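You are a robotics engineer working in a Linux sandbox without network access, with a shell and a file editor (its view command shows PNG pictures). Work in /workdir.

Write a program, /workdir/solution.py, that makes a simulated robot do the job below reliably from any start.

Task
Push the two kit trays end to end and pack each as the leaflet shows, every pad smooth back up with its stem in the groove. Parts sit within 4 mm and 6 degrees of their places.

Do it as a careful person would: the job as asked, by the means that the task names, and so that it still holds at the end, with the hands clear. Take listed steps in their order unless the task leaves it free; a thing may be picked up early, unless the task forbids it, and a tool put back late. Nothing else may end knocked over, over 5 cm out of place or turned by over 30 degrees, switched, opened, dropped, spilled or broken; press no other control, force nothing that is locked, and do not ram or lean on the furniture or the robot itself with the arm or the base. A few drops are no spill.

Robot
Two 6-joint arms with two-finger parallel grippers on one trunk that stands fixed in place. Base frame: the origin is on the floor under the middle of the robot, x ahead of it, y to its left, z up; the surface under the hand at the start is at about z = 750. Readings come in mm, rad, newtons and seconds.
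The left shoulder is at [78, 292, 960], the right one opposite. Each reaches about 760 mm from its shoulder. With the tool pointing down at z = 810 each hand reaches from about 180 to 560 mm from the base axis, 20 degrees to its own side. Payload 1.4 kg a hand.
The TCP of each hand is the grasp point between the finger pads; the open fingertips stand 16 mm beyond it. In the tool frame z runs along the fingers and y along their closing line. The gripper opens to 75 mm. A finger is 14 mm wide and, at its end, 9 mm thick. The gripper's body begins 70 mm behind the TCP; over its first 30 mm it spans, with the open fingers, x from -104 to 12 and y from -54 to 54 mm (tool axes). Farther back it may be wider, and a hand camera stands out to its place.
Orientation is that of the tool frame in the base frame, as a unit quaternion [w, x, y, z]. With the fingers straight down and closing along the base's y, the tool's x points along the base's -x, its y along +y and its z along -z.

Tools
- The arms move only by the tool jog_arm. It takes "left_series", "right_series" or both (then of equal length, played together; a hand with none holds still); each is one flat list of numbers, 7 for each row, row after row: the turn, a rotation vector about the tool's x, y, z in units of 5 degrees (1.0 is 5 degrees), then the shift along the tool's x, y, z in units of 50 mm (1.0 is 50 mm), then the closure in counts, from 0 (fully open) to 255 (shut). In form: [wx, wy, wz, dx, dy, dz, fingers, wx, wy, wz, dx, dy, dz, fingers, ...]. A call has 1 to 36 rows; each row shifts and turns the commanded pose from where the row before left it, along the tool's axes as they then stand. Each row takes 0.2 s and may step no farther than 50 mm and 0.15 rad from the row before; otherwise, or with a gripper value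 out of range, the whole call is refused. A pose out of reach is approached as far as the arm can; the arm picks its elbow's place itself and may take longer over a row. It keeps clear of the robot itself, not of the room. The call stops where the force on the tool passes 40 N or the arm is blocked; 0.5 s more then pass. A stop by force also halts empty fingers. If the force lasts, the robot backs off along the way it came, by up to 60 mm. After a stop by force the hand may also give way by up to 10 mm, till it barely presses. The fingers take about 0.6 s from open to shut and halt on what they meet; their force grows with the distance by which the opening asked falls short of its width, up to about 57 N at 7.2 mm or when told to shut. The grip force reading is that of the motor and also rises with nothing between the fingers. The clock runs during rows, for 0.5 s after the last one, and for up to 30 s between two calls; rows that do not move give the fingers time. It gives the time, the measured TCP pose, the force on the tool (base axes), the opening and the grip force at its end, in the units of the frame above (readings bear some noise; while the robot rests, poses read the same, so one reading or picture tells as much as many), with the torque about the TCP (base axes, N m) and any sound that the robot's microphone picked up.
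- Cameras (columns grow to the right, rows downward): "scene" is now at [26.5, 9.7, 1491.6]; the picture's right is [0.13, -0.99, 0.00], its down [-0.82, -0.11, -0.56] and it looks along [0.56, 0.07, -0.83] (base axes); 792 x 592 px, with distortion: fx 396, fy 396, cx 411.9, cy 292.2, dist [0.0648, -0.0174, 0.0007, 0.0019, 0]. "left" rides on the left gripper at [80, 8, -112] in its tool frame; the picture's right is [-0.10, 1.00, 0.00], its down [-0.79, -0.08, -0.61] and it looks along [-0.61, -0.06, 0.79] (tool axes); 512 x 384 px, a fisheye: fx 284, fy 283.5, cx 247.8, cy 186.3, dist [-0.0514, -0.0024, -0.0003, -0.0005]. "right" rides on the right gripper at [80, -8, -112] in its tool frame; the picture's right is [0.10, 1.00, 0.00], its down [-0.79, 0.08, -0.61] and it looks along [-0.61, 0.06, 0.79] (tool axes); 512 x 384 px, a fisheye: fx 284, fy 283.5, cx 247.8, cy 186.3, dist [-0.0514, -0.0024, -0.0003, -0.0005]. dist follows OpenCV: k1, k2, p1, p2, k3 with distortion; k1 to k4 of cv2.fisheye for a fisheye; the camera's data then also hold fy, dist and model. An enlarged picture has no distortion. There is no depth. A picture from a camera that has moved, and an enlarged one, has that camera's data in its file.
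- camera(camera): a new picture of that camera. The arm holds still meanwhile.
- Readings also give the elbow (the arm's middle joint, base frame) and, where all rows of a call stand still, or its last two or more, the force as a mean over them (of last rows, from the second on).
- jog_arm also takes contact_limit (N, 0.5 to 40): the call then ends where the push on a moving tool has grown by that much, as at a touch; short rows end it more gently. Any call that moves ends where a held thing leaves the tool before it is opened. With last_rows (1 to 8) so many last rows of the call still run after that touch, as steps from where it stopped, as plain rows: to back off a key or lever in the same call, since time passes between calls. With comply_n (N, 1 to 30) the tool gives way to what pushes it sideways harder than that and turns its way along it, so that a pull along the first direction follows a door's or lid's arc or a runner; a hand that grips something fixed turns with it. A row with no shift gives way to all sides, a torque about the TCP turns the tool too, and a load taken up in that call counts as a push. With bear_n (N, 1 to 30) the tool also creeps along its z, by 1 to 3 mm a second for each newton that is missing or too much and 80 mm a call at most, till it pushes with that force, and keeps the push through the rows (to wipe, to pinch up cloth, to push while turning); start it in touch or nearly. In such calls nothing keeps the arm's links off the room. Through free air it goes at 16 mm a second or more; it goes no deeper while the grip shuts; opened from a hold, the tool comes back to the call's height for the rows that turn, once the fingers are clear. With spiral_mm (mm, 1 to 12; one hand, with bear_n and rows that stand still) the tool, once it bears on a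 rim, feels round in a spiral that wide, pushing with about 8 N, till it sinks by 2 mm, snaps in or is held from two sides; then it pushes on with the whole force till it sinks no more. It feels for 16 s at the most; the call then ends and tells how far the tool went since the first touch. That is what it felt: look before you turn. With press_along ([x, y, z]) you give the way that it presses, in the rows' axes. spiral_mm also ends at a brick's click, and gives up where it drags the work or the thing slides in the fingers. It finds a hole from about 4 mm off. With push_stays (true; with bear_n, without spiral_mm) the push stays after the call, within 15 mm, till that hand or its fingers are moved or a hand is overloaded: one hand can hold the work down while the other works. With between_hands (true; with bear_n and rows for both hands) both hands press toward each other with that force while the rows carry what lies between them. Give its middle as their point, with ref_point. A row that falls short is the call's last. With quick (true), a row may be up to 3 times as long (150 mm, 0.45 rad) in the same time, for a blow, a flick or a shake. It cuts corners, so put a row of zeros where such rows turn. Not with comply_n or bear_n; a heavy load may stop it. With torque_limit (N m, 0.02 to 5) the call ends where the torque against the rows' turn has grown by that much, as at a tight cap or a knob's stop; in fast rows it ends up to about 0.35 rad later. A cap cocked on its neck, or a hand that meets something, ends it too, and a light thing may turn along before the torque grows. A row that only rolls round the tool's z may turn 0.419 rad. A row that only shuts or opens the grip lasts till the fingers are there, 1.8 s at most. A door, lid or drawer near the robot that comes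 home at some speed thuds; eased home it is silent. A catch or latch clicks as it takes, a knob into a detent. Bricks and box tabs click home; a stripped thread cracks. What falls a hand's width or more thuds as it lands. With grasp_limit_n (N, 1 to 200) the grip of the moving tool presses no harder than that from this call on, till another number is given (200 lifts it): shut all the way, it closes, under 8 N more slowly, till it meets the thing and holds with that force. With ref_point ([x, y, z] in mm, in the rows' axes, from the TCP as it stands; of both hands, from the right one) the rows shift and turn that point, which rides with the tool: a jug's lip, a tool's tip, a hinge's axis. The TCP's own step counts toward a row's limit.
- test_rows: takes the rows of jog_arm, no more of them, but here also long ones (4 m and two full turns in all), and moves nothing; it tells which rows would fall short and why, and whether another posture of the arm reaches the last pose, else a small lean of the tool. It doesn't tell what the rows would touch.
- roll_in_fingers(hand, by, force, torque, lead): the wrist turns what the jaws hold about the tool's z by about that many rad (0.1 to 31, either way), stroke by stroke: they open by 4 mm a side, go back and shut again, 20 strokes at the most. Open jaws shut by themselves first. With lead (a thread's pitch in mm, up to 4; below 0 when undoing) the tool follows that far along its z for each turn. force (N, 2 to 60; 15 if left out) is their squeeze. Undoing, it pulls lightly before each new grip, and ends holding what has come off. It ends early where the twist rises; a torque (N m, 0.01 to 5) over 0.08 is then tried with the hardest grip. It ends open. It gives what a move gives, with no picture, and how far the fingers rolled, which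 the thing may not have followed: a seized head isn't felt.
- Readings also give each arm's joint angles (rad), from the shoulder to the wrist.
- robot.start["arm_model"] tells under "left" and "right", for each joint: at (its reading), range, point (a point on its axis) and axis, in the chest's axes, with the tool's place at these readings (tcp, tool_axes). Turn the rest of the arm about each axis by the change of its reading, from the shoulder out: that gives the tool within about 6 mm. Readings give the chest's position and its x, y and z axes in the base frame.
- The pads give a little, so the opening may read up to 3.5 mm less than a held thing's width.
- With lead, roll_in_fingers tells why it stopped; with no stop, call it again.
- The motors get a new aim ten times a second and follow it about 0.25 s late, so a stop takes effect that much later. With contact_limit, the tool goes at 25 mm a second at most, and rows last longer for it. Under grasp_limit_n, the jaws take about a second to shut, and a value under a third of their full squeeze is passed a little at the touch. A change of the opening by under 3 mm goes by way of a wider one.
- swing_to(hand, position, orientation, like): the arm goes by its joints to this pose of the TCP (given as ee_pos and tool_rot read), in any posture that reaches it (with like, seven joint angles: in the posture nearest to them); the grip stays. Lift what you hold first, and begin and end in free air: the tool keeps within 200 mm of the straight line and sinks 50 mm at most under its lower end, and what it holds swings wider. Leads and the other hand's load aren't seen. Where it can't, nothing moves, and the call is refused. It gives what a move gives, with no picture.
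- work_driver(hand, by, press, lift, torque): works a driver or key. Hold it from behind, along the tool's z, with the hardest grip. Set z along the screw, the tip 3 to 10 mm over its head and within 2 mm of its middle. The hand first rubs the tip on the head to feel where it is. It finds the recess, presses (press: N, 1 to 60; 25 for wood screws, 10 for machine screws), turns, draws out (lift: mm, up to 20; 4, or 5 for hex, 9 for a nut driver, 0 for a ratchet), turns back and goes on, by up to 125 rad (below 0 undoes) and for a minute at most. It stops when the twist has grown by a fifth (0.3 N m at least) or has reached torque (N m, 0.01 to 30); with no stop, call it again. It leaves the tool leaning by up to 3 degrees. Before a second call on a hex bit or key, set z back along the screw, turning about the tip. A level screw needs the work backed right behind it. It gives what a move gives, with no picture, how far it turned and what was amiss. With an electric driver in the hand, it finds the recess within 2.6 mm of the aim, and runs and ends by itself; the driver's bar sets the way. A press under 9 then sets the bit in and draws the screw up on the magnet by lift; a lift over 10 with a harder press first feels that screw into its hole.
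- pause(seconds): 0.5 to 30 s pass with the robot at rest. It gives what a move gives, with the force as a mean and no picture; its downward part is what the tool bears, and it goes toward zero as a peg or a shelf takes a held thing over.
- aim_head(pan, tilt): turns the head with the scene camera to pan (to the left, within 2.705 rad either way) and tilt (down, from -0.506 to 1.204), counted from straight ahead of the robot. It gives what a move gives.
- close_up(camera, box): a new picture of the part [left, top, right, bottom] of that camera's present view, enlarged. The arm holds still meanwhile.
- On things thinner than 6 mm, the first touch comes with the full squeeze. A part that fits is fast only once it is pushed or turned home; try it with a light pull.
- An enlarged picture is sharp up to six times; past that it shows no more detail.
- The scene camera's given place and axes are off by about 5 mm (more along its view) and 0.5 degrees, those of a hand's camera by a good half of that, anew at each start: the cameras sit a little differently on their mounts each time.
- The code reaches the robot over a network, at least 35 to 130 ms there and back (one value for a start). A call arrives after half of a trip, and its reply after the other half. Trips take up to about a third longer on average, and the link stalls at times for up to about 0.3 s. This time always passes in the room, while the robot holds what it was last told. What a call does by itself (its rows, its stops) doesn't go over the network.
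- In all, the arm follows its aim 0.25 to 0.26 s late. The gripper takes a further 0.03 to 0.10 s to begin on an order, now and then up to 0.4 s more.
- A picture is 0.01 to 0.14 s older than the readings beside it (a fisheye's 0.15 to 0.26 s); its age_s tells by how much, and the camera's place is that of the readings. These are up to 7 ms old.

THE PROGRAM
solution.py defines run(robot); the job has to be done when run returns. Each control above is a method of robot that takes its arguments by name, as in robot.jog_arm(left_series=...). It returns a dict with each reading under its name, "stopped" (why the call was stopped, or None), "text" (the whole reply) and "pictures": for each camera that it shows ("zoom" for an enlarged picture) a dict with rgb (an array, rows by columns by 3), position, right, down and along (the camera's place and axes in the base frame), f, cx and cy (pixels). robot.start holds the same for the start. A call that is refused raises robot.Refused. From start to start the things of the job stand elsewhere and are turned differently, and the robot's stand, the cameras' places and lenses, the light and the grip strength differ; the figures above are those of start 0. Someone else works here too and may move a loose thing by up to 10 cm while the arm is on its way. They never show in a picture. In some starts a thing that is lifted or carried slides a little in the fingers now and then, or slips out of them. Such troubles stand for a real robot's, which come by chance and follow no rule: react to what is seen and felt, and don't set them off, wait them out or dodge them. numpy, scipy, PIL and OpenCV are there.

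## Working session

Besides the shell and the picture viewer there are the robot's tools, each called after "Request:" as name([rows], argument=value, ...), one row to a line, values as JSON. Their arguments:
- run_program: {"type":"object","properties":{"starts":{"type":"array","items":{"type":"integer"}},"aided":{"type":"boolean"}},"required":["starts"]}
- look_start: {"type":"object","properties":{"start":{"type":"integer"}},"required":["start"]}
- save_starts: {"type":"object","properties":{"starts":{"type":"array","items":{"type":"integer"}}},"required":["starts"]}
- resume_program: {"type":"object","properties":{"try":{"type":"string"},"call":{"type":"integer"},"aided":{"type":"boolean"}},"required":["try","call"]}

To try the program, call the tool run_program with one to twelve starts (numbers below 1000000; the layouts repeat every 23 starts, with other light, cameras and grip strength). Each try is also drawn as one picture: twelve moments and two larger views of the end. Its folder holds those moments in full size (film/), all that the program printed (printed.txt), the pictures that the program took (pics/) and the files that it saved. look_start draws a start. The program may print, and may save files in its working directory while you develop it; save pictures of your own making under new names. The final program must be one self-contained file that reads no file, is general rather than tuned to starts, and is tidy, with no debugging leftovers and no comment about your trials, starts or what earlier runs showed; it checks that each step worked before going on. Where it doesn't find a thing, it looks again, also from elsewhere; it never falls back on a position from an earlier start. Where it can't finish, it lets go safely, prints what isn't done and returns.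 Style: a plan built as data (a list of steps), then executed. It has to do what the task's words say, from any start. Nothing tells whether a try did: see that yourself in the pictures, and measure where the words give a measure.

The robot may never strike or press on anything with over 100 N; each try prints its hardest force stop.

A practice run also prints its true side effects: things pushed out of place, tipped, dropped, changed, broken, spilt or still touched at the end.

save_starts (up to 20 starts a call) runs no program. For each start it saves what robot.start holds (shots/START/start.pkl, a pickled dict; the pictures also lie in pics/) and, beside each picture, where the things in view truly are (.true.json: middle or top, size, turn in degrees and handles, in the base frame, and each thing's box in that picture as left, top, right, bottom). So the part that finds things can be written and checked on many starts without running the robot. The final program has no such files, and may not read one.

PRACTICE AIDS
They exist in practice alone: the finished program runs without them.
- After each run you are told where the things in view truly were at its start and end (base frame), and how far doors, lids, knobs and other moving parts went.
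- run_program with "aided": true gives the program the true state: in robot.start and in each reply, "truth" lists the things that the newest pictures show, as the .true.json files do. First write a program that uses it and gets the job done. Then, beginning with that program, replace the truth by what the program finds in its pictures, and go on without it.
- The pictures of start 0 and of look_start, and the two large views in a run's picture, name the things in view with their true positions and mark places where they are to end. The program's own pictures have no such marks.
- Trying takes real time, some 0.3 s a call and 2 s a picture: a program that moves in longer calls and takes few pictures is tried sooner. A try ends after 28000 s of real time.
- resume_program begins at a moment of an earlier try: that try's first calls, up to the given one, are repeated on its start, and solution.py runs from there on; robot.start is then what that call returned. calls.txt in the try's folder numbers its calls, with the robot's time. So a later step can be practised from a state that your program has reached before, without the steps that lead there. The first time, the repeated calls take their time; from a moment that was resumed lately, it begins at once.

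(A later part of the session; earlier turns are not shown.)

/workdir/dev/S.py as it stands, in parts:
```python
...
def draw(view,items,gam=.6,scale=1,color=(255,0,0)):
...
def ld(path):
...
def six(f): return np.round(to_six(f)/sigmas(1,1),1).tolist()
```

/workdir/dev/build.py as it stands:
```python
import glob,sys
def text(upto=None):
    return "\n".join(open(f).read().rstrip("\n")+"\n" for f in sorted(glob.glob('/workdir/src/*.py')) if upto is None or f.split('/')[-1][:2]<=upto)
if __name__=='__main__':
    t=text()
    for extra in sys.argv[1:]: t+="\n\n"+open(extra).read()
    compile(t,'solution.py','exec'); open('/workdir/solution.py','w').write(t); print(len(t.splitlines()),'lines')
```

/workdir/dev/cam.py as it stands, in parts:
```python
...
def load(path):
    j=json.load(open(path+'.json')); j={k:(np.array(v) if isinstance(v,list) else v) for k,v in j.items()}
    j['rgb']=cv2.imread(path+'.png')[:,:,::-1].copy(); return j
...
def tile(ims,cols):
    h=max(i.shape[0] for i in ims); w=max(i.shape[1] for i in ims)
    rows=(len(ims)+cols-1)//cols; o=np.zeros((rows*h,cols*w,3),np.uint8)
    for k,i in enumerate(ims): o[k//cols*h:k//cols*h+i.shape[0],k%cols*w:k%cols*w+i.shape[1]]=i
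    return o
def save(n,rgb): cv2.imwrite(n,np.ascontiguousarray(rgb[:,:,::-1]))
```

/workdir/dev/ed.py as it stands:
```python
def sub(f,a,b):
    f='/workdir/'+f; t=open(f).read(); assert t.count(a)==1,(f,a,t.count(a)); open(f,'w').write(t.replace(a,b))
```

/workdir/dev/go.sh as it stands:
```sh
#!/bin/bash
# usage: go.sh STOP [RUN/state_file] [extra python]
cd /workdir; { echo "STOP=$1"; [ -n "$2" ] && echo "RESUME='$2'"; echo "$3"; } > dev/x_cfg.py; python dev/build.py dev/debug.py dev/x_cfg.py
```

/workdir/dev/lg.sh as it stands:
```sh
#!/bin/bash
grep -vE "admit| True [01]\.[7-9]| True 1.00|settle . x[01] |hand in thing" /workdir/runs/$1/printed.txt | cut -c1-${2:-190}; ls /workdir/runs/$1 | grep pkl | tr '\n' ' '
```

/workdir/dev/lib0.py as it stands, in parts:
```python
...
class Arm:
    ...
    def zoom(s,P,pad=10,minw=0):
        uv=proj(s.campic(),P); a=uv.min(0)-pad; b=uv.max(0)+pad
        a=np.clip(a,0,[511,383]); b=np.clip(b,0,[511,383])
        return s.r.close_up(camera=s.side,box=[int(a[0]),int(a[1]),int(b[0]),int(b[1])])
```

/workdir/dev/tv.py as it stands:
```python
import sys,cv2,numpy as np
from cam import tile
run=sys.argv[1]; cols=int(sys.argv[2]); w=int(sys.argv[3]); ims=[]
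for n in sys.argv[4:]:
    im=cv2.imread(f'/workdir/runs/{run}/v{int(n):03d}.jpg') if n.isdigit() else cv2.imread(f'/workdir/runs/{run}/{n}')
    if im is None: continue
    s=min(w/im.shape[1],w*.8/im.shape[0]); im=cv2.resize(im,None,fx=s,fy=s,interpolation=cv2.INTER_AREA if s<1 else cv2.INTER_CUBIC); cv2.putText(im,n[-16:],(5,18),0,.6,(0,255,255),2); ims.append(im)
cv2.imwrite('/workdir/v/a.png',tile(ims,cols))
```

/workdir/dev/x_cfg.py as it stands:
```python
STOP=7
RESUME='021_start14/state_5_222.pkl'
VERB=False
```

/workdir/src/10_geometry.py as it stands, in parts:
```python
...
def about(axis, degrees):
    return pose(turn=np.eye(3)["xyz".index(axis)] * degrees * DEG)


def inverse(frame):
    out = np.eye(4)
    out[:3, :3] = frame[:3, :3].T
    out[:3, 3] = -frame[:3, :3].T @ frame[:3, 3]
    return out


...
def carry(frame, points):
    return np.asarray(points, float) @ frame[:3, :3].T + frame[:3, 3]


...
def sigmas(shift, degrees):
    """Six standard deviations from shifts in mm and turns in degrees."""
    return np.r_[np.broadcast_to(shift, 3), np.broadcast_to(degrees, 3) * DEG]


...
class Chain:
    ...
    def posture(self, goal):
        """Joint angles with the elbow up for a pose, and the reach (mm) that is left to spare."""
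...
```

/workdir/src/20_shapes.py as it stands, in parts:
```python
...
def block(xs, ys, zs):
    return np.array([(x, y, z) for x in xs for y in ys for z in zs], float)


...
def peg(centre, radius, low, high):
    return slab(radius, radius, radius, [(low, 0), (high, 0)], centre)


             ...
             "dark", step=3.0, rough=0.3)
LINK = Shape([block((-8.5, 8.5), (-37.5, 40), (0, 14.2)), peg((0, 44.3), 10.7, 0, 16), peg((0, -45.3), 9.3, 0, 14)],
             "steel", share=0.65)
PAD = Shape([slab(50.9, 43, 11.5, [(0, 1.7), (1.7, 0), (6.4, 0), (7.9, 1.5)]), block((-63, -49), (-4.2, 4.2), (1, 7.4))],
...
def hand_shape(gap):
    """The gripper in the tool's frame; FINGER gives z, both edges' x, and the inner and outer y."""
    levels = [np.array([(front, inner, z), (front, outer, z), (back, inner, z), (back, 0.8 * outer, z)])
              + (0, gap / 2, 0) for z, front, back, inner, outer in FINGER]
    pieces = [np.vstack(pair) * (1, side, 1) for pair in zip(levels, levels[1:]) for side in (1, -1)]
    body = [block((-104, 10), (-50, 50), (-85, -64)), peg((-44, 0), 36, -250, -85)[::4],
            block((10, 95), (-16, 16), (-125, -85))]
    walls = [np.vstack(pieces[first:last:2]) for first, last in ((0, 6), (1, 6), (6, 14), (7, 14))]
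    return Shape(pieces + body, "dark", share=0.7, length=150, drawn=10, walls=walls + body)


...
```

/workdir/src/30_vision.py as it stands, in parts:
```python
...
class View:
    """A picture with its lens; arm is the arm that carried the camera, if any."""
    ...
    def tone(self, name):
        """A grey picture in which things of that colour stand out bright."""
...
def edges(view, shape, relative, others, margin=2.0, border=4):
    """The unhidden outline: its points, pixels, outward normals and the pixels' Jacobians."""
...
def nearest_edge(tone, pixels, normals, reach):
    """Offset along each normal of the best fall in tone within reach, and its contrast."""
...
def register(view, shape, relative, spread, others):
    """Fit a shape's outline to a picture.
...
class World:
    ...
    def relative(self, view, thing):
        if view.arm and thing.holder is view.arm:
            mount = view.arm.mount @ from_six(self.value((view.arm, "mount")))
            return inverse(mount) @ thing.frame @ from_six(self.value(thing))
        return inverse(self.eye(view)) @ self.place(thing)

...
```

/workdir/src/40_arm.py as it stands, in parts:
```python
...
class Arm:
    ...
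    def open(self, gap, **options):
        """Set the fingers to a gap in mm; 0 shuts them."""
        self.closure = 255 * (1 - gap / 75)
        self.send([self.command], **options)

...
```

Request:
resume_program(try="021_start14", call=222, aided=true)

```text
start 14: the program ran to its end; ended at 353 s after 5 calls; force stops 0; side effects: none; picture: runs/023_start14/film.png
truly, at the start (base frame, mm): kit post middle [568.0, 99.0, 804.0], turned 0.0 degrees; kit link arm middle [341.0, -391.0, 764.0], turned -90.0 degrees; kit charging pad middle [367.0, 382.0, 788.0], turned -79.0 degrees; kit screw pouch middle [546.0, -399.0, 771.0], turned -92.0 degrees; kit cable bundle middle [439.0, -395.0, 764.0], turned -94.0 degrees; kit tray middle [397.0, -136.0, 801.0], turned -80.0 degrees; kit post middle [568.0, -146.0, 804.0], turned 0.0 degrees; kit link arm middle [389.0, -393.0, 764.0], turned -93.0 degrees; kit charging pad middle [511.0, 402.0, 788.0], turned -84.0 degrees; kit screw pouch middle [596.0, -401.0, 771.0], turned -92.0 degrees; kit cable bundle middle [495.0, -397.0, 764.0], turned -91.0 degrees; kit tray middle [401.0, 154.0, 801.0], turned 90.0 degrees; post rest middle [558.0, -25.0, 775.0], turned -90.0 degrees; pad rest middle [439.0, 392.0, 767.0], turned -82.0 degrees; small parts board middle [461.0, -396.0, 759.0], turned -92.0 degrees; leaflet middle [718.0, -10.0, 1017.0], turned -91.0 degrees
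truly, at the end (base frame, mm): kit post middle [388.0, 151.0, 805.0], turned -1.0 degrees; kit link arm middle [341.0, -391.0, 764.0], turned -90.0 degrees; kit charging pad middle [367.0, 382.0, 788.0], turned -79.0 degrees; kit screw pouch middle [546.0, -399.0, 771.0], turned -92.0 degrees; kit cable bundle middle [439.0, -395.0, 764.0], turned -94.0 degrees; kit tray middle [393.0, -84.0, 801.0], turned -89.0 degrees; kit post middle [392.0, -79.0, 805.0], turned 0.0 degrees; kit link arm middle [389.0, -393.0, 764.0], turned -93.0 degrees; kit charging pad middle [511.0, 402.0, 788.0], turned -84.0 degrees; kit screw pouch middle [596.0, -401.0, 771.0], turned -92.0 degrees; kit cable bundle middle [495.0, -397.0, 764.0], turned -91.0 degrees; kit tray middle [390.0, 151.0, 801.0], turned -90.0 degrees; small parts board middle [461.0, -396.0, 759.0], turned -92.0 degrees; pad rest middle [439.0, 392.0, 767.0], turned -82.0 degrees
== 5 pack a link into the left tray call 222 t 0 real 1
 pick link 2 right room 4 at [389.9, -393.6, 755.9, 0.6, 0.3, -3.7] grip [-0.0, -1.9, 26.6, 23.5, -23.5, 87.8]
  v1 r link 2: None 0.00 L0 d=[0.0, 0.0, 0.0, 0.0, 0.0, 0.0]
TROUBLE link 2 is not where it was
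not done pack a link into the left tray
 TRUE post tray 151.0 [-2.  0. 55.] yaw -1.0 tilt 90 z [  7. 102.]
 TRUE post tray -84.0 [-0.9  5.  55. ] yaw -1.0 tilt 90 z [  7. 102.]
== end call 227 t 353 real 20
```

```bash
cd /workdir/dev; python tv.py 023_start14 1 800 1
```

```text
(no output)
```

View /workdir/v/a.png

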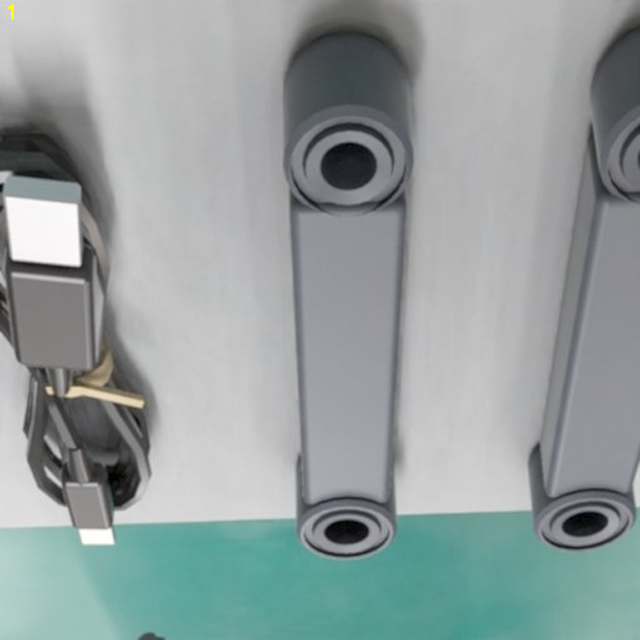

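```bash
cd /workdir; python - <<'E'
import sys; sys.path.insert(0,'dev')
from ed import sub
sub('src/20_shapes.py','block((10, 95), (-16, 16), (-125, -85))]','block((10, 72), (-16, 16), (-125, -104))]')
E
ls runs/008_start15/pics/*.png | head -40 | tr '\n' ' '; cd dev; python tv.py 008_start15 3 620 $(cd ../runs/008_start15; ls pics/0{1,2,3}*_zoom.png | head -9)
```

```text
runs/008_start15/pics/000_left.png runs/008_start15/pics/000_right.png runs/008_start15/pics/000_scene.png runs/008_start15/pics/003_zoom.png runs/008_start15/pics/004_zoom.png runs/008_start15/pics/005_zoom.png runs/008_start15/pics/006_zoom.png runs/008_start15/pics/007_zoom.png runs/008_start15/pics/008_zoom.png runs/008_start15/pics/013_right.png runs/008_start15/pics/014_zoom.png runs/008_start15/pics/015_zoom.png runs/008_start15/pics/016_zoom.png runs/008_start15/pics/020_right.png runs/008_start15/pics/021_zoom.png runs/008_start15/pics/022_zoom.png runs/008_start15/pics/023_zoom.png runs/008_start15/pics/027_right.png runs/008_start15/pics/028_zoom.png runs/008_start15/pics/029_zoom.png runs/008_start15/pics/030_zoom.png runs/008_start15/pics/038_right.png runs/008_start15/pics/039_zoom.png runs/008_start15/pics/042_right.png runs/008_start15/pics/043_zoom.png runs/008_start15/pics/047_right.png runs/008_start15/pics/048_zoom.png runs/008_start15/pics/051_right.png runs/008_start15/pics/052_zoom.png runs/008_start15/pics/056_right.png runs/008_start15/pics/057_zoom.png runs/008_start15/pics/061_right.png runs/008_start15/pics/062_zoom.png runs/008_start15/pics/070_left.png runs/008_start15/pics/071_zoom.png runs/008_start15/pics/074_left.png runs/008_start15/pics/075_zoom.png runs/008_start15/pics/079_left.png runs/008_start15/pics/080_zoom.png runs/008_start15/pics/088_left.png 
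```

View /workdir/v/a.png

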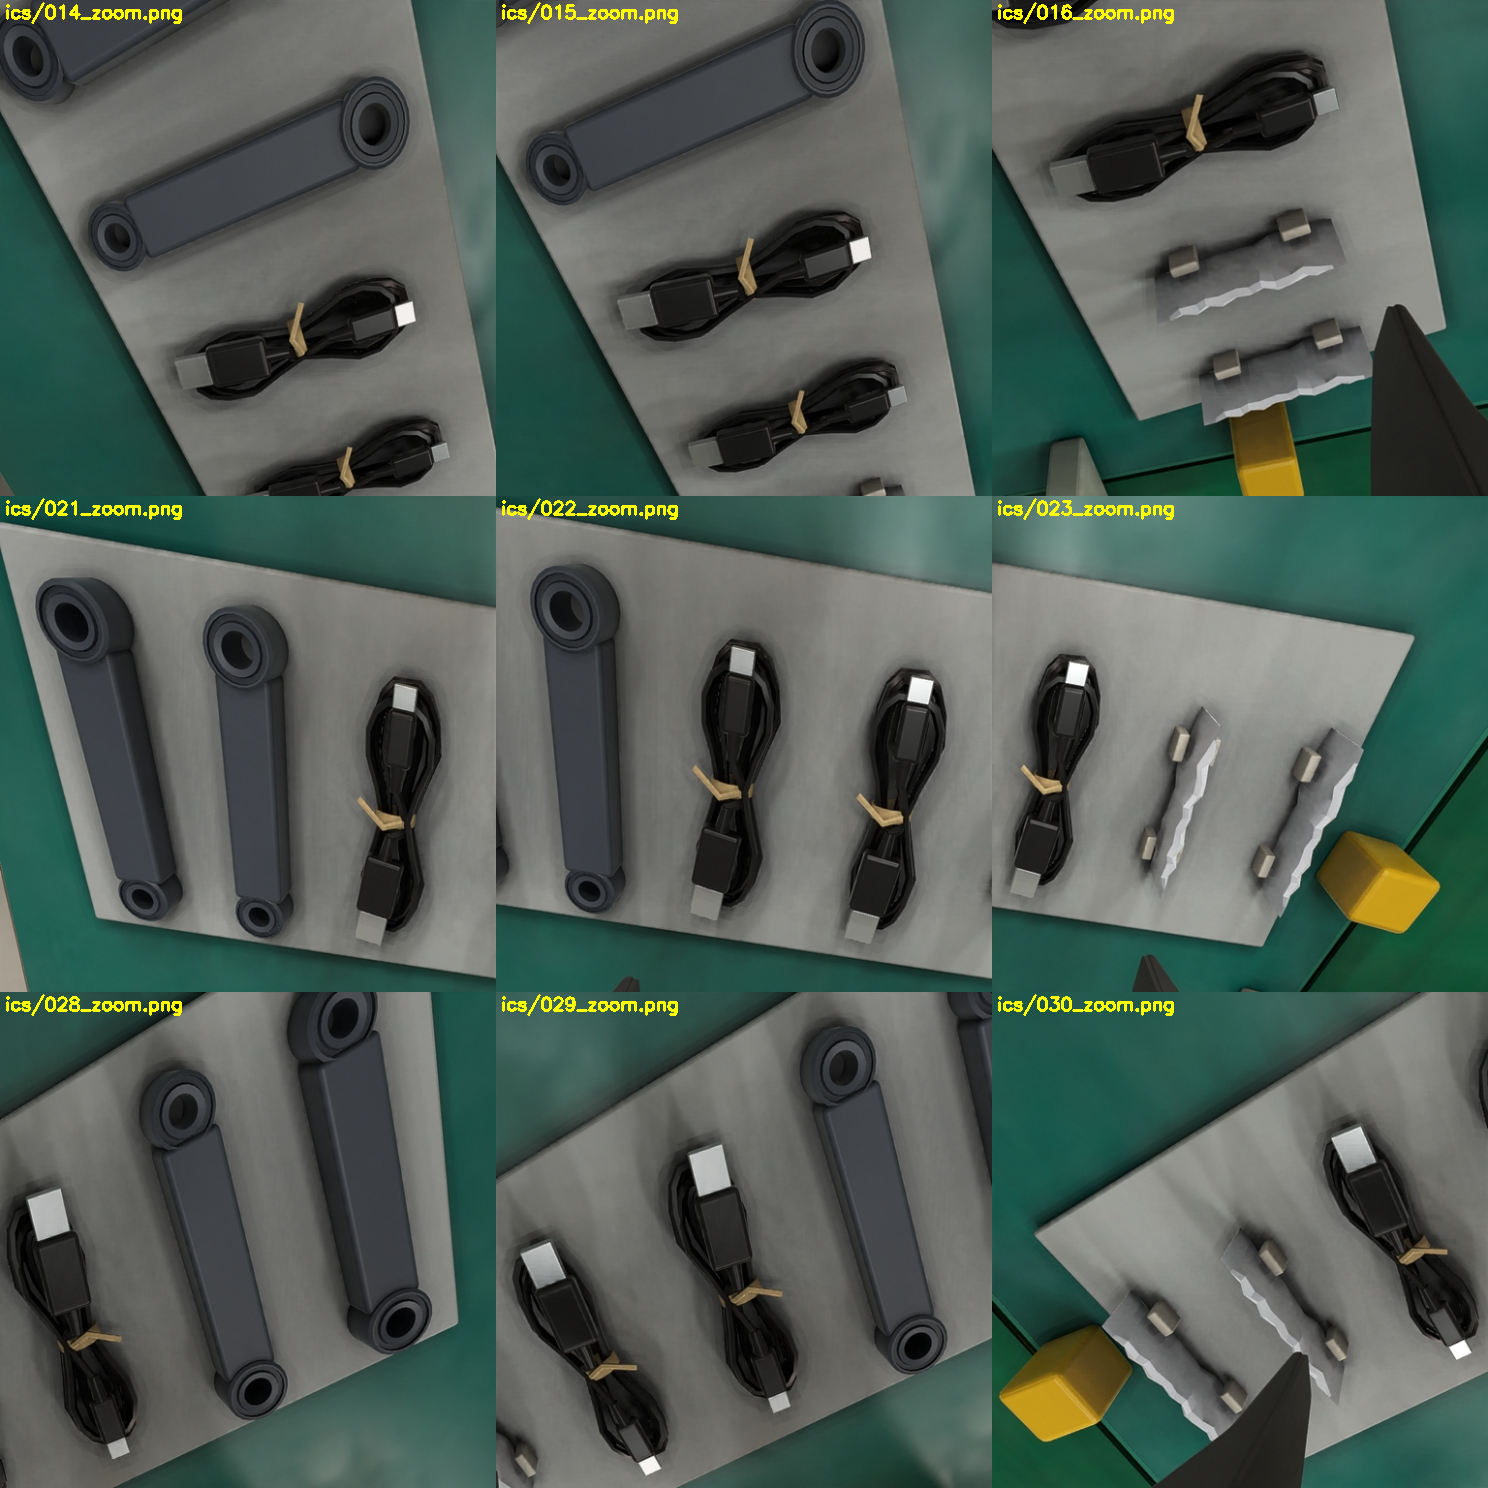

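```bash
cd /workdir/dev; ls ../runs/023_start14/pics; sed -n 1,30p cam.py; cat > t4.py <<'E'
from S import *
b=ld('021_start14/state_5_222.pkl')
f=sorted(glob.glob('/workdir/runs/023_start14/pics/*zoom.png'))[-1]
p=load(f[:-4]) if False else None
import json
from PIL import Image
p=json.load(open(f[:-4]+'.json')); p['rgb']=np.array(Image.open(f).convert('RGB')); print({k:v for k,v in p.items() if k!='rgb'})
a=b.right; v=View(p,a); a.reading=v.given@inverse(a.mount); a.angles=a.chain.posture(a.reading)[0]
link=b.things['link'][1]; ims=[]
for turn in (0,180):
    rel=b.world.relative(v,link)@about('z',turn)
    fit=register(v,LINK,rel,np.diag(sigmas(4,2)**2),[]); print(turn,fit.share,six(inverse(rel)@fit.pose))
    ims.append(draw(v,[(LINK,fit.pose)],scale=1.6))
save(tile(ims,2),'a') if False else cv2.imwrite('/workdir/v/a.png',tile(ims,2)[:,:,::-1])
E
python t4.py
```

```text
261_right.json
261_right.png
263_zoom.json
263_zoom.png
267_scene.json
267_scene.png
import numpy as np, cv2, json, pickle
def load(path):
    j=json.load(open(path+'.json')); j={k:(np.array(v) if isinstance(v,list) else v) for k,v in j.items()}
    j['rgb']=cv2.imread(path+'.png')[:,:,::-1].copy(); return j
def axes(p):
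    A=np.array([p['right'],p['down'],p['along']],float).T
    u,_,vt=np.linalg.svd(A); return u@vt
def pix(p,C):
    C=np.atleast_2d(C); x=C[:,0]/C[:,2]; y=C[:,1]/C[:,2]
    m=p.get('model'); fy=p.get('fy',p['f'])
    if m=='fisheye':
        r=np.hypot(C[:,0],C[:,1])+1e-12; t=np.arctan2(r,C[:,2]); k=p['dist']
        td=t*(1+k[0]*t**2+k[1]*t**4+k[2]*t**6+k[3]*t**8); x=C[:,0]/r*td; y=C[:,1]/r*td
    elif m=='radial':
        k1,k2,p1,p2,k3=p['dist']; r2=x*x+y*y; g=1+k1*r2+k2*r2**2+k3*r2**3
        x,y=x*g+2*p1*x*y+p2*(r2+2*x*x), y*g+p1*(r2+2*y*y)+2*p2*x*y
    return np.c_[p['f']*x+p['cx'],fy*y+p['cy']]
def proj(p,P): return pix(p,(np.atleast_2d(P)-p['position'])@axes(p))
def raysc(p,uv):
    uv=np.atleast_2d(uv).astype(float); m=p.get('model'); fy=p.get('fy',p['f'])
    K=np.array([[p['f'],0,p['cx']],[0,fy,p['cy']],[0,0,1.]])
    if m=='fisheye': xy=cv2.fisheye.undistortPoints(uv[:,None],K,np.array(p['dist'],float))[:,0]
    elif m=='radial': xy=cv2.undistortPoints(uv[:,None],K,np.array(p['dist'],float))[:,0]
    else: xy=(uv-[p['cx'],p['cy']])/[p['f'],fy]
    d=np.c_[xy,np.ones(len(xy))]; return d/np.linalg.norm(d,axis=1)[:,None]
def rays(p,uv): return raysc(p,uv)@axes(p).T
def onz(p,uv,z):
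    d=rays(p,uv); return p['position']+d*((z-p['position'][2])/d[:,2])[:,None]
def tile(ims,cols):
    h=max(i.shape[0] for i in ims); w=max(i.shape[1] for i in ims)
{'position': [387.9, -566.4, 923.9], 'right': [-0.9998, 0.0165, -0.0143], 'down': [-0.0067, 0.3888, 0.9213], 'along': [0.0207, 0.9211, -0.3886], 'f': 966.3, 'cx': 260.9, 'cy': 639.7, 'age_s': 0.182}
0 0.6201550387596899 [-5.3, -5.8, -1.3, -1.7, -0.8, -0.2]
180 0.6859504132231405 [5.2, 7.7, 2.1, 1.4, -0.3, -0.0]
```

View /workdir/v/a.png

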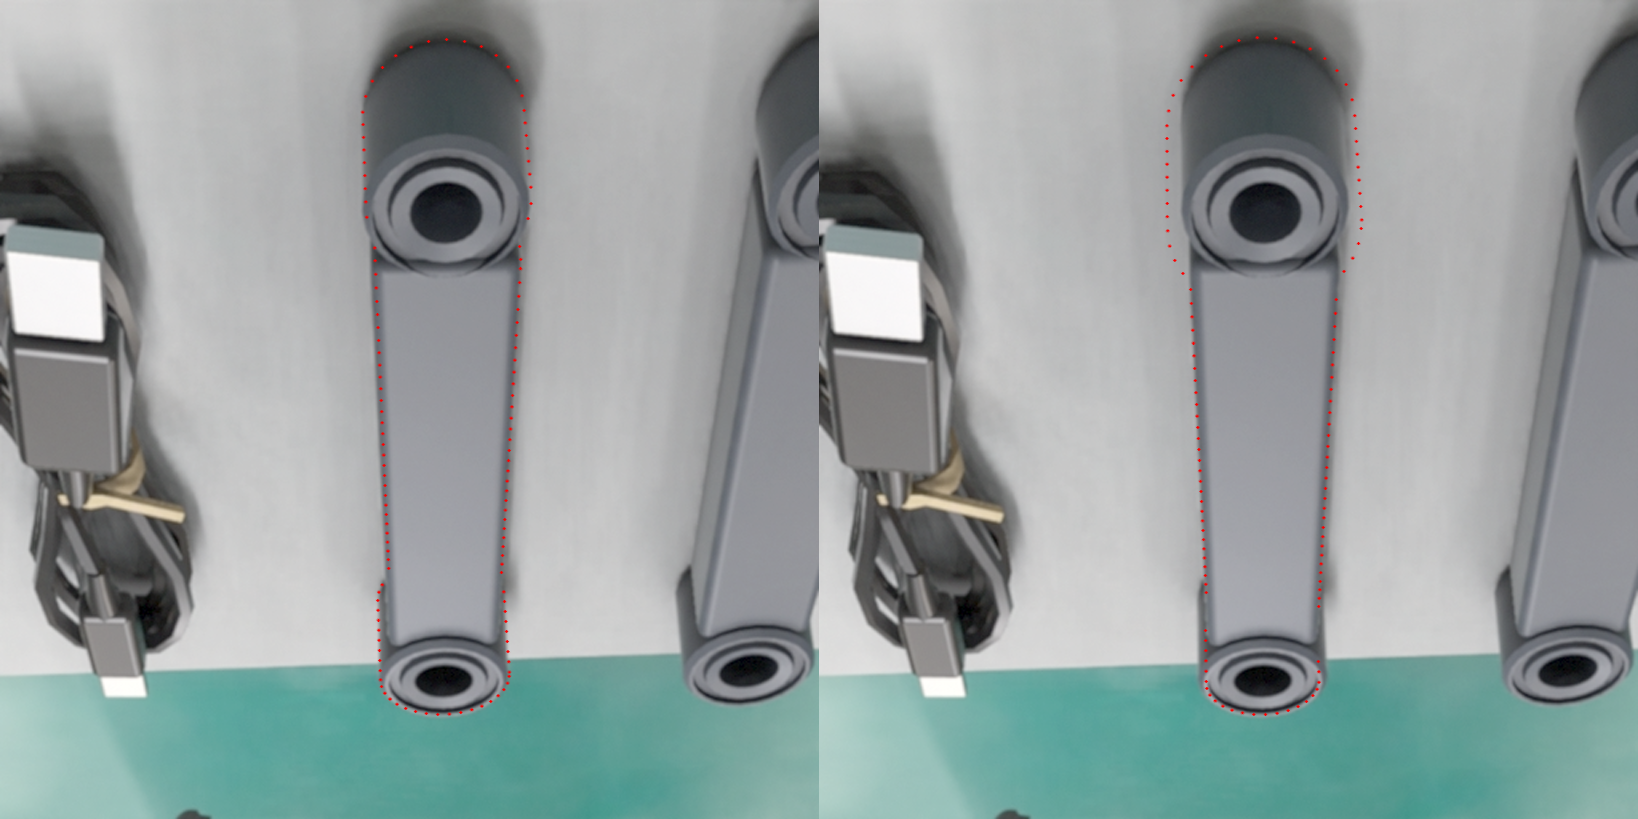

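```bash
cd /workdir/dev; cat >> S.py <<'E'
def resid(v,shape,rel,others=()):
    pts,px,n,j=edges(v,shape,rel,list(others)); scale=v.focal[0]/np.linalg.norm(carry(rel,pts),axis=1)
    gap,c=nearest_edge(v.tone(shape.tone),px,n,max(3,round(1.2*scale.mean()))); return pts,gap/scale,c
def pic(run,name,arm=None):
    v=View(load(f'/workdir/runs/{run}/pics/{name}'),arm)
    if arm: arm.reading=v.given@inverse(arm.mount); arm.angles=arm.chain.posture(arm.reading)[0]
    return v
E
cat > t4.py <<'E'
from S import *
b=ld('021_start14/state_5_222.pkl'); v=pic('023_start14','263_zoom',b.right)
link=b.things['link'][1]
for rough in (.15,.25,.35):
  LINK.rough=rough
  for turn in (180,0):
    rel=b.world.relative(v,link)@about('z',turn)
    fit=register(v,LINK,rel,np.diag(sigmas(4,2)**2),[]); print(rough,turn,fit.share,six(inverse(rel)@fit.pose))
print(np.c_[resid(v,LINK,fit.pose)][::3])
E
python t4.py; cat bundle.py f_link2.py
```

```text
0.15 180 0.6859504132231405 [5.2, 7.7, 2.1, 1.4, -0.3, -0.0]
0.15 0 0.6201550387596899 [-5.3, -5.8, -1.3, -1.7, -0.8, -0.2]
0.25 180 0.5748031496062992 [5.5, 3.9, -1.6, -0.0, 0.3, -0.3]
0.25 0 0.7286821705426356 [-5.5, -4.3, -2.8, -1.2, -0.6, -0.3]
0.35 180 0.7338709677419355 [5.0, 4.4, -1.3, -0.0, 0.3, 0.3]
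0.35 0 0.9767441860465116 [-5.3, -5.9, -1.3, -1.7, -0.1, -0.1]
[[ -8.5  -36.5   14.2    0.16   0.17]
 [ -8.5  -30.5   14.2    0.43   0.1 ]
 [ -8.5  -24.5   14.2    0.31   0.15]
 [ -8.5  -18.5   14.2    0.23   0.13]
 [ -8.5  -12.5   14.2    0.22   0.18]
 [ -8.5   -6.5   14.2    0.25   0.15]
 [ -8.5   -0.5   14.2    0.24   0.14]
 [ -8.5    5.5   14.2    0.17   0.14]
 [ -8.5   11.5   14.2    0.23   0.12]
 [ -8.5   17.5   14.2    0.15   0.13]
 [  8.5   15.5   14.2    0.36   0.22]
 [  8.5    9.5   14.2    0.27   0.18]
 [  8.5    3.5   14.2    0.37   0.19]
 [  8.5   -2.5   14.2    0.42   0.19]
 [  8.5   -8.5   14.2    0.44   0.2 ]
 [  8.5  -14.5   14.2    0.41   0.19]
 [  8.5  -20.5   14.2    0.35   0.19]
 [  8.5  -26.5   14.2    0.41   0.2 ]
 [  8.5  -32.5   14.2    0.4    0.16]
 [  8.5  -37.5   13.2    0.31   0.19]
 [ -8.5  -37.5   13.8    0.12   0.17]
 [ -9.93  48.15  16.     0.07   0.2 ]
 [ -6.36  52.86  16.    -0.06   0.29]
 [ -0.83  54.95  16.     0.03   0.37]
 [  4.98  53.76  16.    -0.05   0.32]
 [  9.23  49.65  16.     0.04   0.16]
 [ 10.65  43.91  16.     0.1    0.24]
 [ 10.65  43.25  10.66  -0.11   0.21]
 [ 10.65  43.25   4.66  -0.05   0.16]
 [ 10.39  41.94   0.    -0.08   0.2 ]
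 [-10.65  43.25   1.88   0.01   0.13]
 [-10.65  43.25   7.88  -0.04   0.18]
 [-10.65  43.25  13.88  -0.22   0.28]
 [ -9.03 -43.23  14.     0.22   0.19]
 [  9.26 -46.21  11.99  -0.11   0.13]
 [  9.26 -46.21   5.99  -0.07   0.07]
 [  9.25 -46.22   0.    -0.1    0.12]
 [  6.81 -51.58   0.     0.23   0.07]
 [  1.65 -54.41   0.     0.29   0.06]
 [ -4.18 -53.59   0.    -0.01   0.09]
 [ -8.32 -49.4    0.     0.13   0.07]
 [ -9.26 -46.21   2.66  -0.51   0.05]
 [ -9.26 -46.21   8.66  -0.42   0.07]]
from S import *
def outline_idx(shape,relative,step):
    eye=inverse(relative)[:3,3]; out=[]
    for index,solid in enumerate(shape.solids[:shape.drawn]):
        seen=carry(relative,solid); axis=seen.mean(0)/np.linalg.norm(seen.mean(0)); across=np.cross((0,1,0),axis)
        plane=seen@np.array([across,np.cross(axis,across)]).T/np.maximum(seen@axis,1)[:,None]
        ids=cv2.convexHull((plane*1000).astype('f4'),returnPoints=False)[:,0]; corners=solid[ids]
        sides=np.roll(corners,-1,0)-corners; ends=np.r_[0,np.cumsum(np.linalg.norm(sides,axis=1))]
        along=np.arange(step/2,ends[-1],step); side=np.searchsorted(ends,along)-1; fr=(along-ends[side])/np.diff(ends)[side]
        point=corners[side]+sides[side]*fr[:,None]; free=np.ones(len(point),bool)
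        for other,planes in enumerate(shape.planes):
            if other!=index: free&=np.isinf(crossing(planes,eye,point-eye,.4))
        base=sum(len(s) for s in shape.solids[:index])
        out.append(np.c_[ids[side]+base,np.roll(ids,-1)[side]+base,fr][free])
    o=np.vstack(out); return o[:,0].astype(int),o[:,1].astype(int),o[:,2:]
def bundle(build,P,obs,tone,reaches=(10,8,6,5,4,3,3,3),prior=3,fixed=(),poseprior=sigmas(8,3),step=1.5,mask=None,ps={}):
    names=[n for n in P if n not in fixed]; P0=dict(P); P=dict(P); rel0=[o[1].copy() for o in obs]; rel=[r.copy() for r in rel0]
    n=len(names)
    for reach in reaches:
        shape=Shape(build(**P),tone); V=shape.points
        dV=[(np.vstack(build(**{**P,k:P[k]+.01}))-V)/.01 for k in names]
        rows=[];gaps=[];cons=[];stats=[]
        for m,o in enumerate(obs):
            v=o[0]; i,j,fr=outline_idx(shape,rel[m],step); pts=V[i]*(1-fr)+V[j]*fr; seen=carry(rel[m],pts); px=v.pixels(seen)
            ok=v.shows(px)
            for other,place in (o[2] if len(o)>2 else []):
                back=inverse(place)
                for planes in other.blockers: ok&=np.isinf(crossing(planes,back[:3,3],seen@back[:3,:3].T,2))
            if mask: ok&=mask(v,px,pts)
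            i,j,fr,pts,seen,px=[a[ok] for a in(i,j,fr,pts,seen,px)]
            slope=np.stack([v.pixels(seen+a*.01)-px for a in rel[m][:3,:3].T],2)/.01
            al=np.einsum('nij,nj->ni',slope,V[j]-V[i]); nor=al[:,::-1]*(1,-1)/(np.linalg.norm(al,axis=1,keepdims=True)+1e-9)
            G=np.einsum('ni,nij->nj',nor,slope); gap,con=nearest_edge(v.tone(tone),px,nor,reach)
            R=np.zeros((len(pts),n+6*len(obs)))
            for k in range(n): R[:,k]=(G*(dV[k][i]*(1-fr)+dV[k][j]*fr)).sum(1)
            R[:,n+6*m:n+6*m+6]=np.c_[G,np.cross(pts,G)]; rows.append(R);gaps.append(gap);cons.append(con)
            stats.append(f'{np.median(np.abs(gap)):.2f}/{(np.abs(gap)<1).mean():.2f}')
        R=np.vstack(rows);g=np.concatenate(gaps);c=np.concatenate(cons)
        Li=np.r_[[1/ps.get(k,prior)**2 for k in names],np.tile(1/poseprior**2,len(obs))]
        x0=np.r_[[P[k]-P0[k] for k in names],np.concatenate([to_six(inverse(a)@b) for a,b in zip(rel0,rel)])]; x=np.zeros(len(Li))
        for it in range(5):
            e=g-R@x; w=np.clip(c/.08,0,1)**2/(1+(e/max(.5,reach/4))**2)**2*.3/max(.5,reach/4)**2
            H=R.T@(R*w[:,None])+np.diag(Li); x=np.linalg.solve(H,R.T@(w*g)-Li*x0)
        for k,d in zip(names,x): P[k]+=d
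        rel=[r@from_six(x[n+6*m:n+6*m+6]) for m,r in enumerate(rel)]
    sd=np.sqrt(np.diag(np.linalg.inv(H)))
    print(*stats); print(', '.join(f'{k}={P[k]:.1f}(±{s:.1f})' for k,s in zip(names,sd)))
    return P,rel,Shape(build(**P),tone)
def show(obs,rel,shape,name='a',cols=3,size=512):
    save(f'/workdir/v/{name}.png',tile([cv2.resize(draw(o[0],[(shape,r)]),(size,size*o[0].size[1]//o[0].size[0]),interpolation=cv2.INTER_AREA) for o,r in zip(obs,rel)],cols))
from bundle import *
views,T=pickle.load(open('t1.pkl','rb')); eyes=pickle.load(open('eyes.pkl','rb'))
def build(w,z0,z1,y1,r1,a0,a1,y2,r2,c0,c1,yb):
    return [block((-w,w),(yb,40),(z0,z1)),peg((0,y1),r1,a0,a1),peg((0,y2),r2,c0,c1)]
P=dict(w=8.5,z0=0,z1=13.7,y1=43.8,r1=10.9,a0=0,a1=15.8,y2=-45.5,r2=9.5,c0=0,c1=13.7,yb=-38)
obs=[];K=[]
for k,n in((14,'link1'),(15,'link1'),(21,'link0'),(21,'link1'),(22,'link1'),(28,'link1'),(28,'link0'),(29,'link1'),(3,'link0'),(3,'link1')):
    v=View(load(views[k][0])); inv=inverse(eyes.get(k,views[k][1]))
    sh=Shape(build(**P),'dark',step=1.5,rough=.3)
    f=register(v,sh,inv@T[n],np.diag(sigmas((8,8,4),2)**2),[]); print(k,f[3],f[4],to_six(inverse(inv@T[n])@f[0])/sigmas(1,1))
    obs.append((v,f[0]));K.append((k,n))
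P,rel,sh=bundle(build,P,obs,'dark',fixed=('a0',),reaches=(5,4,3,3,3),prior=3,poseprior=sigmas(2,1))
show(obs[:6],rel,sh)
for (k,n),r in zip(K,rel):
    if n=='link1' and k>3:
        for z in {14:(13,14,15,16),21:(20,21,22,23),28:(27,28,29,30)}.get(k,()): eyes[z]=T[n]@inverse(r)
pickle.dump(eyes,open('eyes2.pkl','wb'))
def build(hx,hy,r,b0,b1,h,sx,sw,s0,s1):
    return [slab(hx,hy,r,[(0,b0),(b0,0),(h-b1,0),(h,b1)]),block((sx,-49),(-sw,sw),(s0,s1))]
P=dict(hx=50,hy=43,r=11,b0=1.5,b1=1.5,h=8,sx=-62,sw=4.5,s0=1,s1=7)
obs=[]
for k,n in((89,'pad0'),(90,'pad0'),(94,'pad0'),(95,'pad0'),(100,'pad0'),(101,'pad0'),(106,'pad0'),(107,'pad0'),(6,'pad0')):
    v=View(load(views[k][0])); inv=inverse(views[k][1]); others=[(PAD,inv@T['pad1'])]
    sh=Shape(build(**P),'dark',step=2,rough=.4)
    f=register(v,sh,inv@T[n],np.diag(sigmas(3,1)**2),others); print(k,f[3],f[4],to_six(inverse(inv@T[n])@f[0])/sigmas(1,1))
    obs.append((v,f[0],others))
P,rel,sh=bundle(build,P,obs,'dark',fixed=('hy',),reaches=(6,5,4,3,3,3),prior=2,poseprior=sigmas(2,1))
show(obs[:9],rel,sh,'b')
pickle.dump({k:r for k,r in zip((89,90,94,95,100,101,106,107,6),rel)},open('padrel.pkl','wb'))
```

```bash
cd /workdir; python - <<'E'
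import sys; sys.path.insert(0,'dev')
from ed import sub
sub('src/20_shapes.py','''block((-8.5, 8.5), (-37.5, 40), (0, 14.2)), peg((0, 44.3), 10.7, 0, 16), peg((0, -45.3), 9.3, 0, 14)],
             "steel", share=0.65)''','''block((-8.7, 8.7), (-37.5, 40), (0, 14.2)), peg((0, 44.3), 10.7, 0, 16), peg((0, -45.3), 9.3, 0, 14)],
             "steel", rough=0.3, share=0.7)''')
E
dev/go.sh 7 021_start14/state_5_222.pkl VERB=False
```

```text
1491 lines
```

Request:
resume_program(try="021_start14", call=222, aided=true)

```text
start 14: the program ran to its end; ended at 435 s after 66 calls; force stops 0; side effects: none; picture: runs/024_start14/film.png
truly, at the start (base frame, mm): kit post middle [568.0, 99.0, 804.0], turned 0.0 degrees; kit link arm middle [341.0, -391.0, 764.0], turned -90.0 degrees; kit charging pad middle [367.0, 382.0, 788.0], turned -79.0 degrees; kit screw pouch middle [546.0, -399.0, 771.0], turned -92.0 degrees; kit cable bundle middle [439.0, -395.0, 764.0], turned -94.0 degrees; kit tray middle [397.0, -136.0, 801.0], turned -80.0 degrees; kit post middle [568.0, -146.0, 804.0], turned 0.0 degrees; kit link arm middle [389.0, -393.0, 764.0], turned -93.0 degrees; kit charging pad middle [511.0, 402.0, 788.0], turned -84.0 degrees; kit screw pouch middle [596.0, -401.0, 771.0], turned -92.0 degrees; kit cable bundle middle [495.0, -397.0, 764.0], turned -91.0 degrees; kit tray middle [401.0, 154.0, 801.0], turned 90.0 degrees; post rest middle [558.0, -25.0, 775.0], turned -90.0 degrees; pad rest middle [439.0, 392.0, 767.0], turned -82.0 degrees; small parts board middle [461.0, -396.0, 759.0], turned -92.0 degrees; leaflet middle [718.0, -10.0, 1017.0], turned -91.0 degrees
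truly, at the end (base frame, mm): kit post middle [389.0, 151.0, 805.0], turned -1.0 degrees; kit link arm middle [440.0, -122.0, 832.0], turned -89.0 degrees; kit charging pad middle [367.0, 382.0, 788.0], turned -79.0 degrees; kit screw pouch middle [546.0, -399.0, 771.0], turned -92.0 degrees; kit cable bundle middle [439.0, -395.0, 764.0], turned -94.0 degrees; kit tray middle [394.0, -84.0, 801.0], turned -90.0 degrees; kit post middle [393.0, -79.0, 805.0], turned 0.0 degrees; kit link arm middle [435.0, 112.0, 832.0], turned -90.0 degrees; kit charging pad middle [511.0, 402.0, 788.0], turned -84.0 degrees; kit screw pouch middle [596.0, -401.0, 771.0], turned -92.0 degrees; kit cable bundle middle [495.0, -397.0, 764.0], turned -91.0 degrees; kit tray middle [391.0, 151.0, 801.0], turned -90.0 degrees; small parts board middle [461.0, -396.0, 759.0], turned -92.0 degrees; pad rest middle [439.0, 392.0, 767.0], turned -82.0 degrees
 0.2, 0.0] F [5.2 4.8 1.8] lead [  3.1 -24.2  20.8 -19.4   2.5   5.5] bias [ 4.1  2.9  9.4 -5.2 -0.1  1.6]
  open 21: gap 20.7 force 0.1 hand moved [-0.2, -0.3, 1.0, 0.1, -0.2, -0.0]
  v7 r tray 1: True 0.99 L544 d=[0.7, 0.8, 0.2, 0.2, -0.1, -0.1]
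  v7 r link 2: True 0.91 L186 d=[-0.4, 0.1, 1.5, -0.3, 0.3, -0.0]
 PACKED link 2 off [-0.4, 0.1, 1.5, -0.3, 0.3, -0.0] tray [399.2, 149.9, 750.1, 0.2, 0.1, -0.5]
== 6 pack a link into the right tray call 255 t 382 real 74
 pick link 1 right room 22 at [340.2, -391.5, 756.0, 0.5, 0.5, -0.9] grip [0.0, 2.6, 26.5, 11.8, -11.8, 89.4]
  v8 r link 1: True 0.79/0.95 L280 d=[-0.7, -2.8, -0.7, -0.4, -0.0, -0.1]
  v9 r link 1: True 0.94 L266 d=[0.0, 0.5, 0.3, -0.0, -0.0, 0.0]
  settle r x1 [-0.2, 0.7, -2.4, 0.4, 0.2, -0.3]
  settle r x6 [-1.2, 0.2, -0.9, 0.0, 0.2, 0.0]
  open 0: gap 17.8 force 34.5 hand moved [-0.4, 0.2, 0.1, 0.0, -0.0, 0.2]
  lifted gap 17.8 F [ 0.3 -0.5 -2.1] lead [  2.6 -13.5  -4.    1.    1.    2.2] bias [ 1.6  0.8  3.5 -6.1 -1.  -1.1] band [ 2.5 15.1  8.9  7.4  6.4  3.4]
  v10 r link 1: True 1.00 L146 d=[0.2, -1.4, -0.7, 0.4, -0.0, -0.2]
  v10 r tray 2: True 0.96 L388 d=[0.6, 2.9, -0.4, 0.4, -0.1, 0.3]
  v11 s link 1: True 1.00 L188 d=[-0.0, -1.4, 0.7, -1.2, -0.1, 0.1]
  v11 s tray 2: True 0.68/0.92 L632 d=[-0.1, 0.2, -0.0, 0.0, -0.0, -0.0]
  settle r x4 [-0.9, -0.1, -0.1, 0.1, 0.0, 0.1]
  v12 r link 1: True 0.93 L148 d=[-0.0, 0.2, -0.1, 0.6, -0.0, 0.1]
  v12 r tray 2: True 0.96 L356 d=[0.0, 0.2, -0.2, 0.1, -0.0, 0.1]
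  v13 s link 1: True 0.83/0.95 L168 d=[0.2, -0.5, 0.7, -0.4, -0.2, 0.1]
  v13 s tray 2: True 0.70/0.94 L632 d=[-0.0, 0.1, -0.0, 0.0, -0.0, 0.0]
  settle r x2 [0.2, 0.0, -0.4, -0.0, -0.0, 0.1]
  settle r x1 [-0.2, -0.3, 1.6, 0.1, -0.1, -0.2]
  release at [-0.4, 0.5, 12.4, 0.1, -0.3, 0.0] F [1.5 0.7 3. ] lead [  3.9  15.9   8.  -10.8  -8.8  -3.1] bias [  4.3  -2.6   8.7 -10.1  -5.    1.6]
  open 21: gap 21.1 force 0.2 hand moved [1.7, 0.7, -0.3, 0.3, -0.3, 0.1]
  v14 r tray 2: True 0.89 L532 d=[1.7, 0.6, 0.3, 0.1, -0.2, 0.1]
  v14 r link 1: True 0.84/0.85 L240 d=[1.8, 1.7, 1.9, -0.9, 0.7, 0.3]
 PACKED link 1 off [1.8, 1.7, 1.8, -0.9, 0.7, 0.2] tray [395.9, -86.0, 749.6, -0.0, 0.2, -0.5]
 TRUE post tray 151.0 [-2.  0. 55.] yaw -1.0 tilt 90 z [  7. 102.]
 TRUE link arm tray -84.0 [ 46. -38.  82.] yaw -89.0 tilt 0 z [74. 90.]
 TRUE post tray -84.0 [-1.  5. 55.] yaw 0.0 tilt 90 z [  7. 102.]
 TRUE link arm tray 151.0 [ 44. -39.  82.] yaw -90.0 tilt 0 z [74. 90.]
== end call 288 t 435 real 147
```

```bash
cd /workdir; dev/lg.sh 024_start14; dev/go.sh 9 024_start14/$(ls runs/024_start14 | grep state_7) VERB=True
```

```text
== 5 pack a link into the left tray call 222 t 0 real 1
 pick link 2 right room 4 at [389.9, -393.6, 755.9, 0.6, 0.3, -3.7] grip [-0.0, -1.9, 26.6, 23.5, -23.5, 87.8]
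  settle r x2 [-1.7, 0.9, -0.2, 0.2, 0.3, 0.5]
  settle r x2 [-1.0, -0.0, -0.8, 0.2, 0.1, -0.1]
  open 0: gap 17.8 force 34.6 hand moved [0.6, 0.7, -0.0, 0.1, 0.0, 0.2]
  lifted gap 17.8 F [-1.1  0.1 -2.1] lead [  4.4 -10.4  -8.4   3.6  -4.6   0.7] bias [ 7.   2.8 -0.8 -4.4 -1.8  0.1] band [ 2.9 13.   8.5  6.6  8.8  4.2]
  v4 s link 2: True 0.13/1.00 L200 d=[-0.8, -4.0, -1.2, -0.2, 1.3, 0.7]
  v4 s tray 1: True 0.30/0.92 L632 d=[-0.0, 0.0, -0.1, -0.0, -0.1, -0.0]
  settle r x3 [-0.6, 1.0, 0.9, -0.1, -0.1, 0.1]
  v6 s tray 1: True 0.43/0.93 L648 d=[-0.0, 0.0, -0.1, -0.0, -0.1, -0.0]
  settle r x4 [-0.2, 0.5, -0.8, 0.1, 0.0, 0.1]
  settle r x6 [1.0, 0.3, 1.2, -0.0, 0.1, 0.0]
  release at [-0.6, 0.5, 10.5, -0.1, 0.2, 0.0] F [5.2 4.8 1.8] lead [  3.1 -24.2  20.8 -19.4   2.5   5.5] bias [ 4.1  2.9  9.4 -5.2 -0.1  1.6]
  open 21: gap 20.7 force 0.1 hand moved [-0.2, -0.3, 1.0, 0.1, -0.2, -0.0]
 PACKED link 2 off [-0.4, 0.1, 1.5, -0.3, 0.3, -0.0] tray [399.2, 149.9, 750.1, 0.2, 0.1, -0.5]
== 6 pack a link into the right tray call 255 t 382 real 74
 pick link 1 right room 22 at [340.2, -391.5, 756.0, 0.5, 0.5, -0.9] grip [0.0, 2.6, 26.5, 11.8, -11.8, 89.4]
  settle r x6 [-1.2, 0.2, -0.9, 0.0, 0.2, 0.0]
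  open 0: gap 17.8 force 34.5 hand moved [-0.4, 0.2, 0.1, 0.0, -0.0, 0.2]
  lifted gap 17.8 F [ 0.3 -0.5 -2.1] lead [  2.6 -13.5  -4.    1.    1.    2.2] bias [ 1.6  0.8  3.5 -6.1 -1.  -1.1] band [ 2.5 15.1  8.9  7.4  6.4  3.4]
  v11 s tray 2: True 0.68/0.92 L632 d=[-0.1, 0.2, -0.0, 0.0, -0.0, -0.0]
  settle r x4 [-0.9, -0.1, -0.1, 0.1, 0.0, 0.1]
  settle r x2 [0.2, 0.0, -0.4, -0.0, -0.0, 0.1]
  release at [-0.4, 0.5, 12.4, 0.1, -0.3, 0.0] F [1.5 0.7 3. ] lead [  3.9  15.9   8.  -10.8  -8.8  -3.1] bias [  4.3  -2.6   8.7 -10.1  -5.    1.6]
  open 21: gap 21.1 force 0.2 hand moved [1.7, 0.7, -0.3, 0.3, -0.3, 0.1]
 PACKED link 1 off [1.8, 1.7, 1.8, -0.9, 0.7, 0.2] tray [395.9, -86.0, 749.6, -0.0, 0.2, -0.5]
 TRUE post tray 151.0 [-2.  0. 55.] yaw -1.0 tilt 90 z [  7. 102.]
 TRUE link arm tray -84.0 [ 46. -38.  82.] yaw -89.0 tilt 0 z [74. 90.]
 TRUE post tray -84.0 [-1.  5. 55.] yaw 0.0 tilt 90 z [  7. 102.]
 TRUE link arm tray 151.0 [ 44. -39.  82.] yaw -90.0 tilt 0 z [74. 90.]
== end call 288 t 435 real 147
state_5_222.pkl state_6_255.pkl state_7_285.pkl 1491 lines
```

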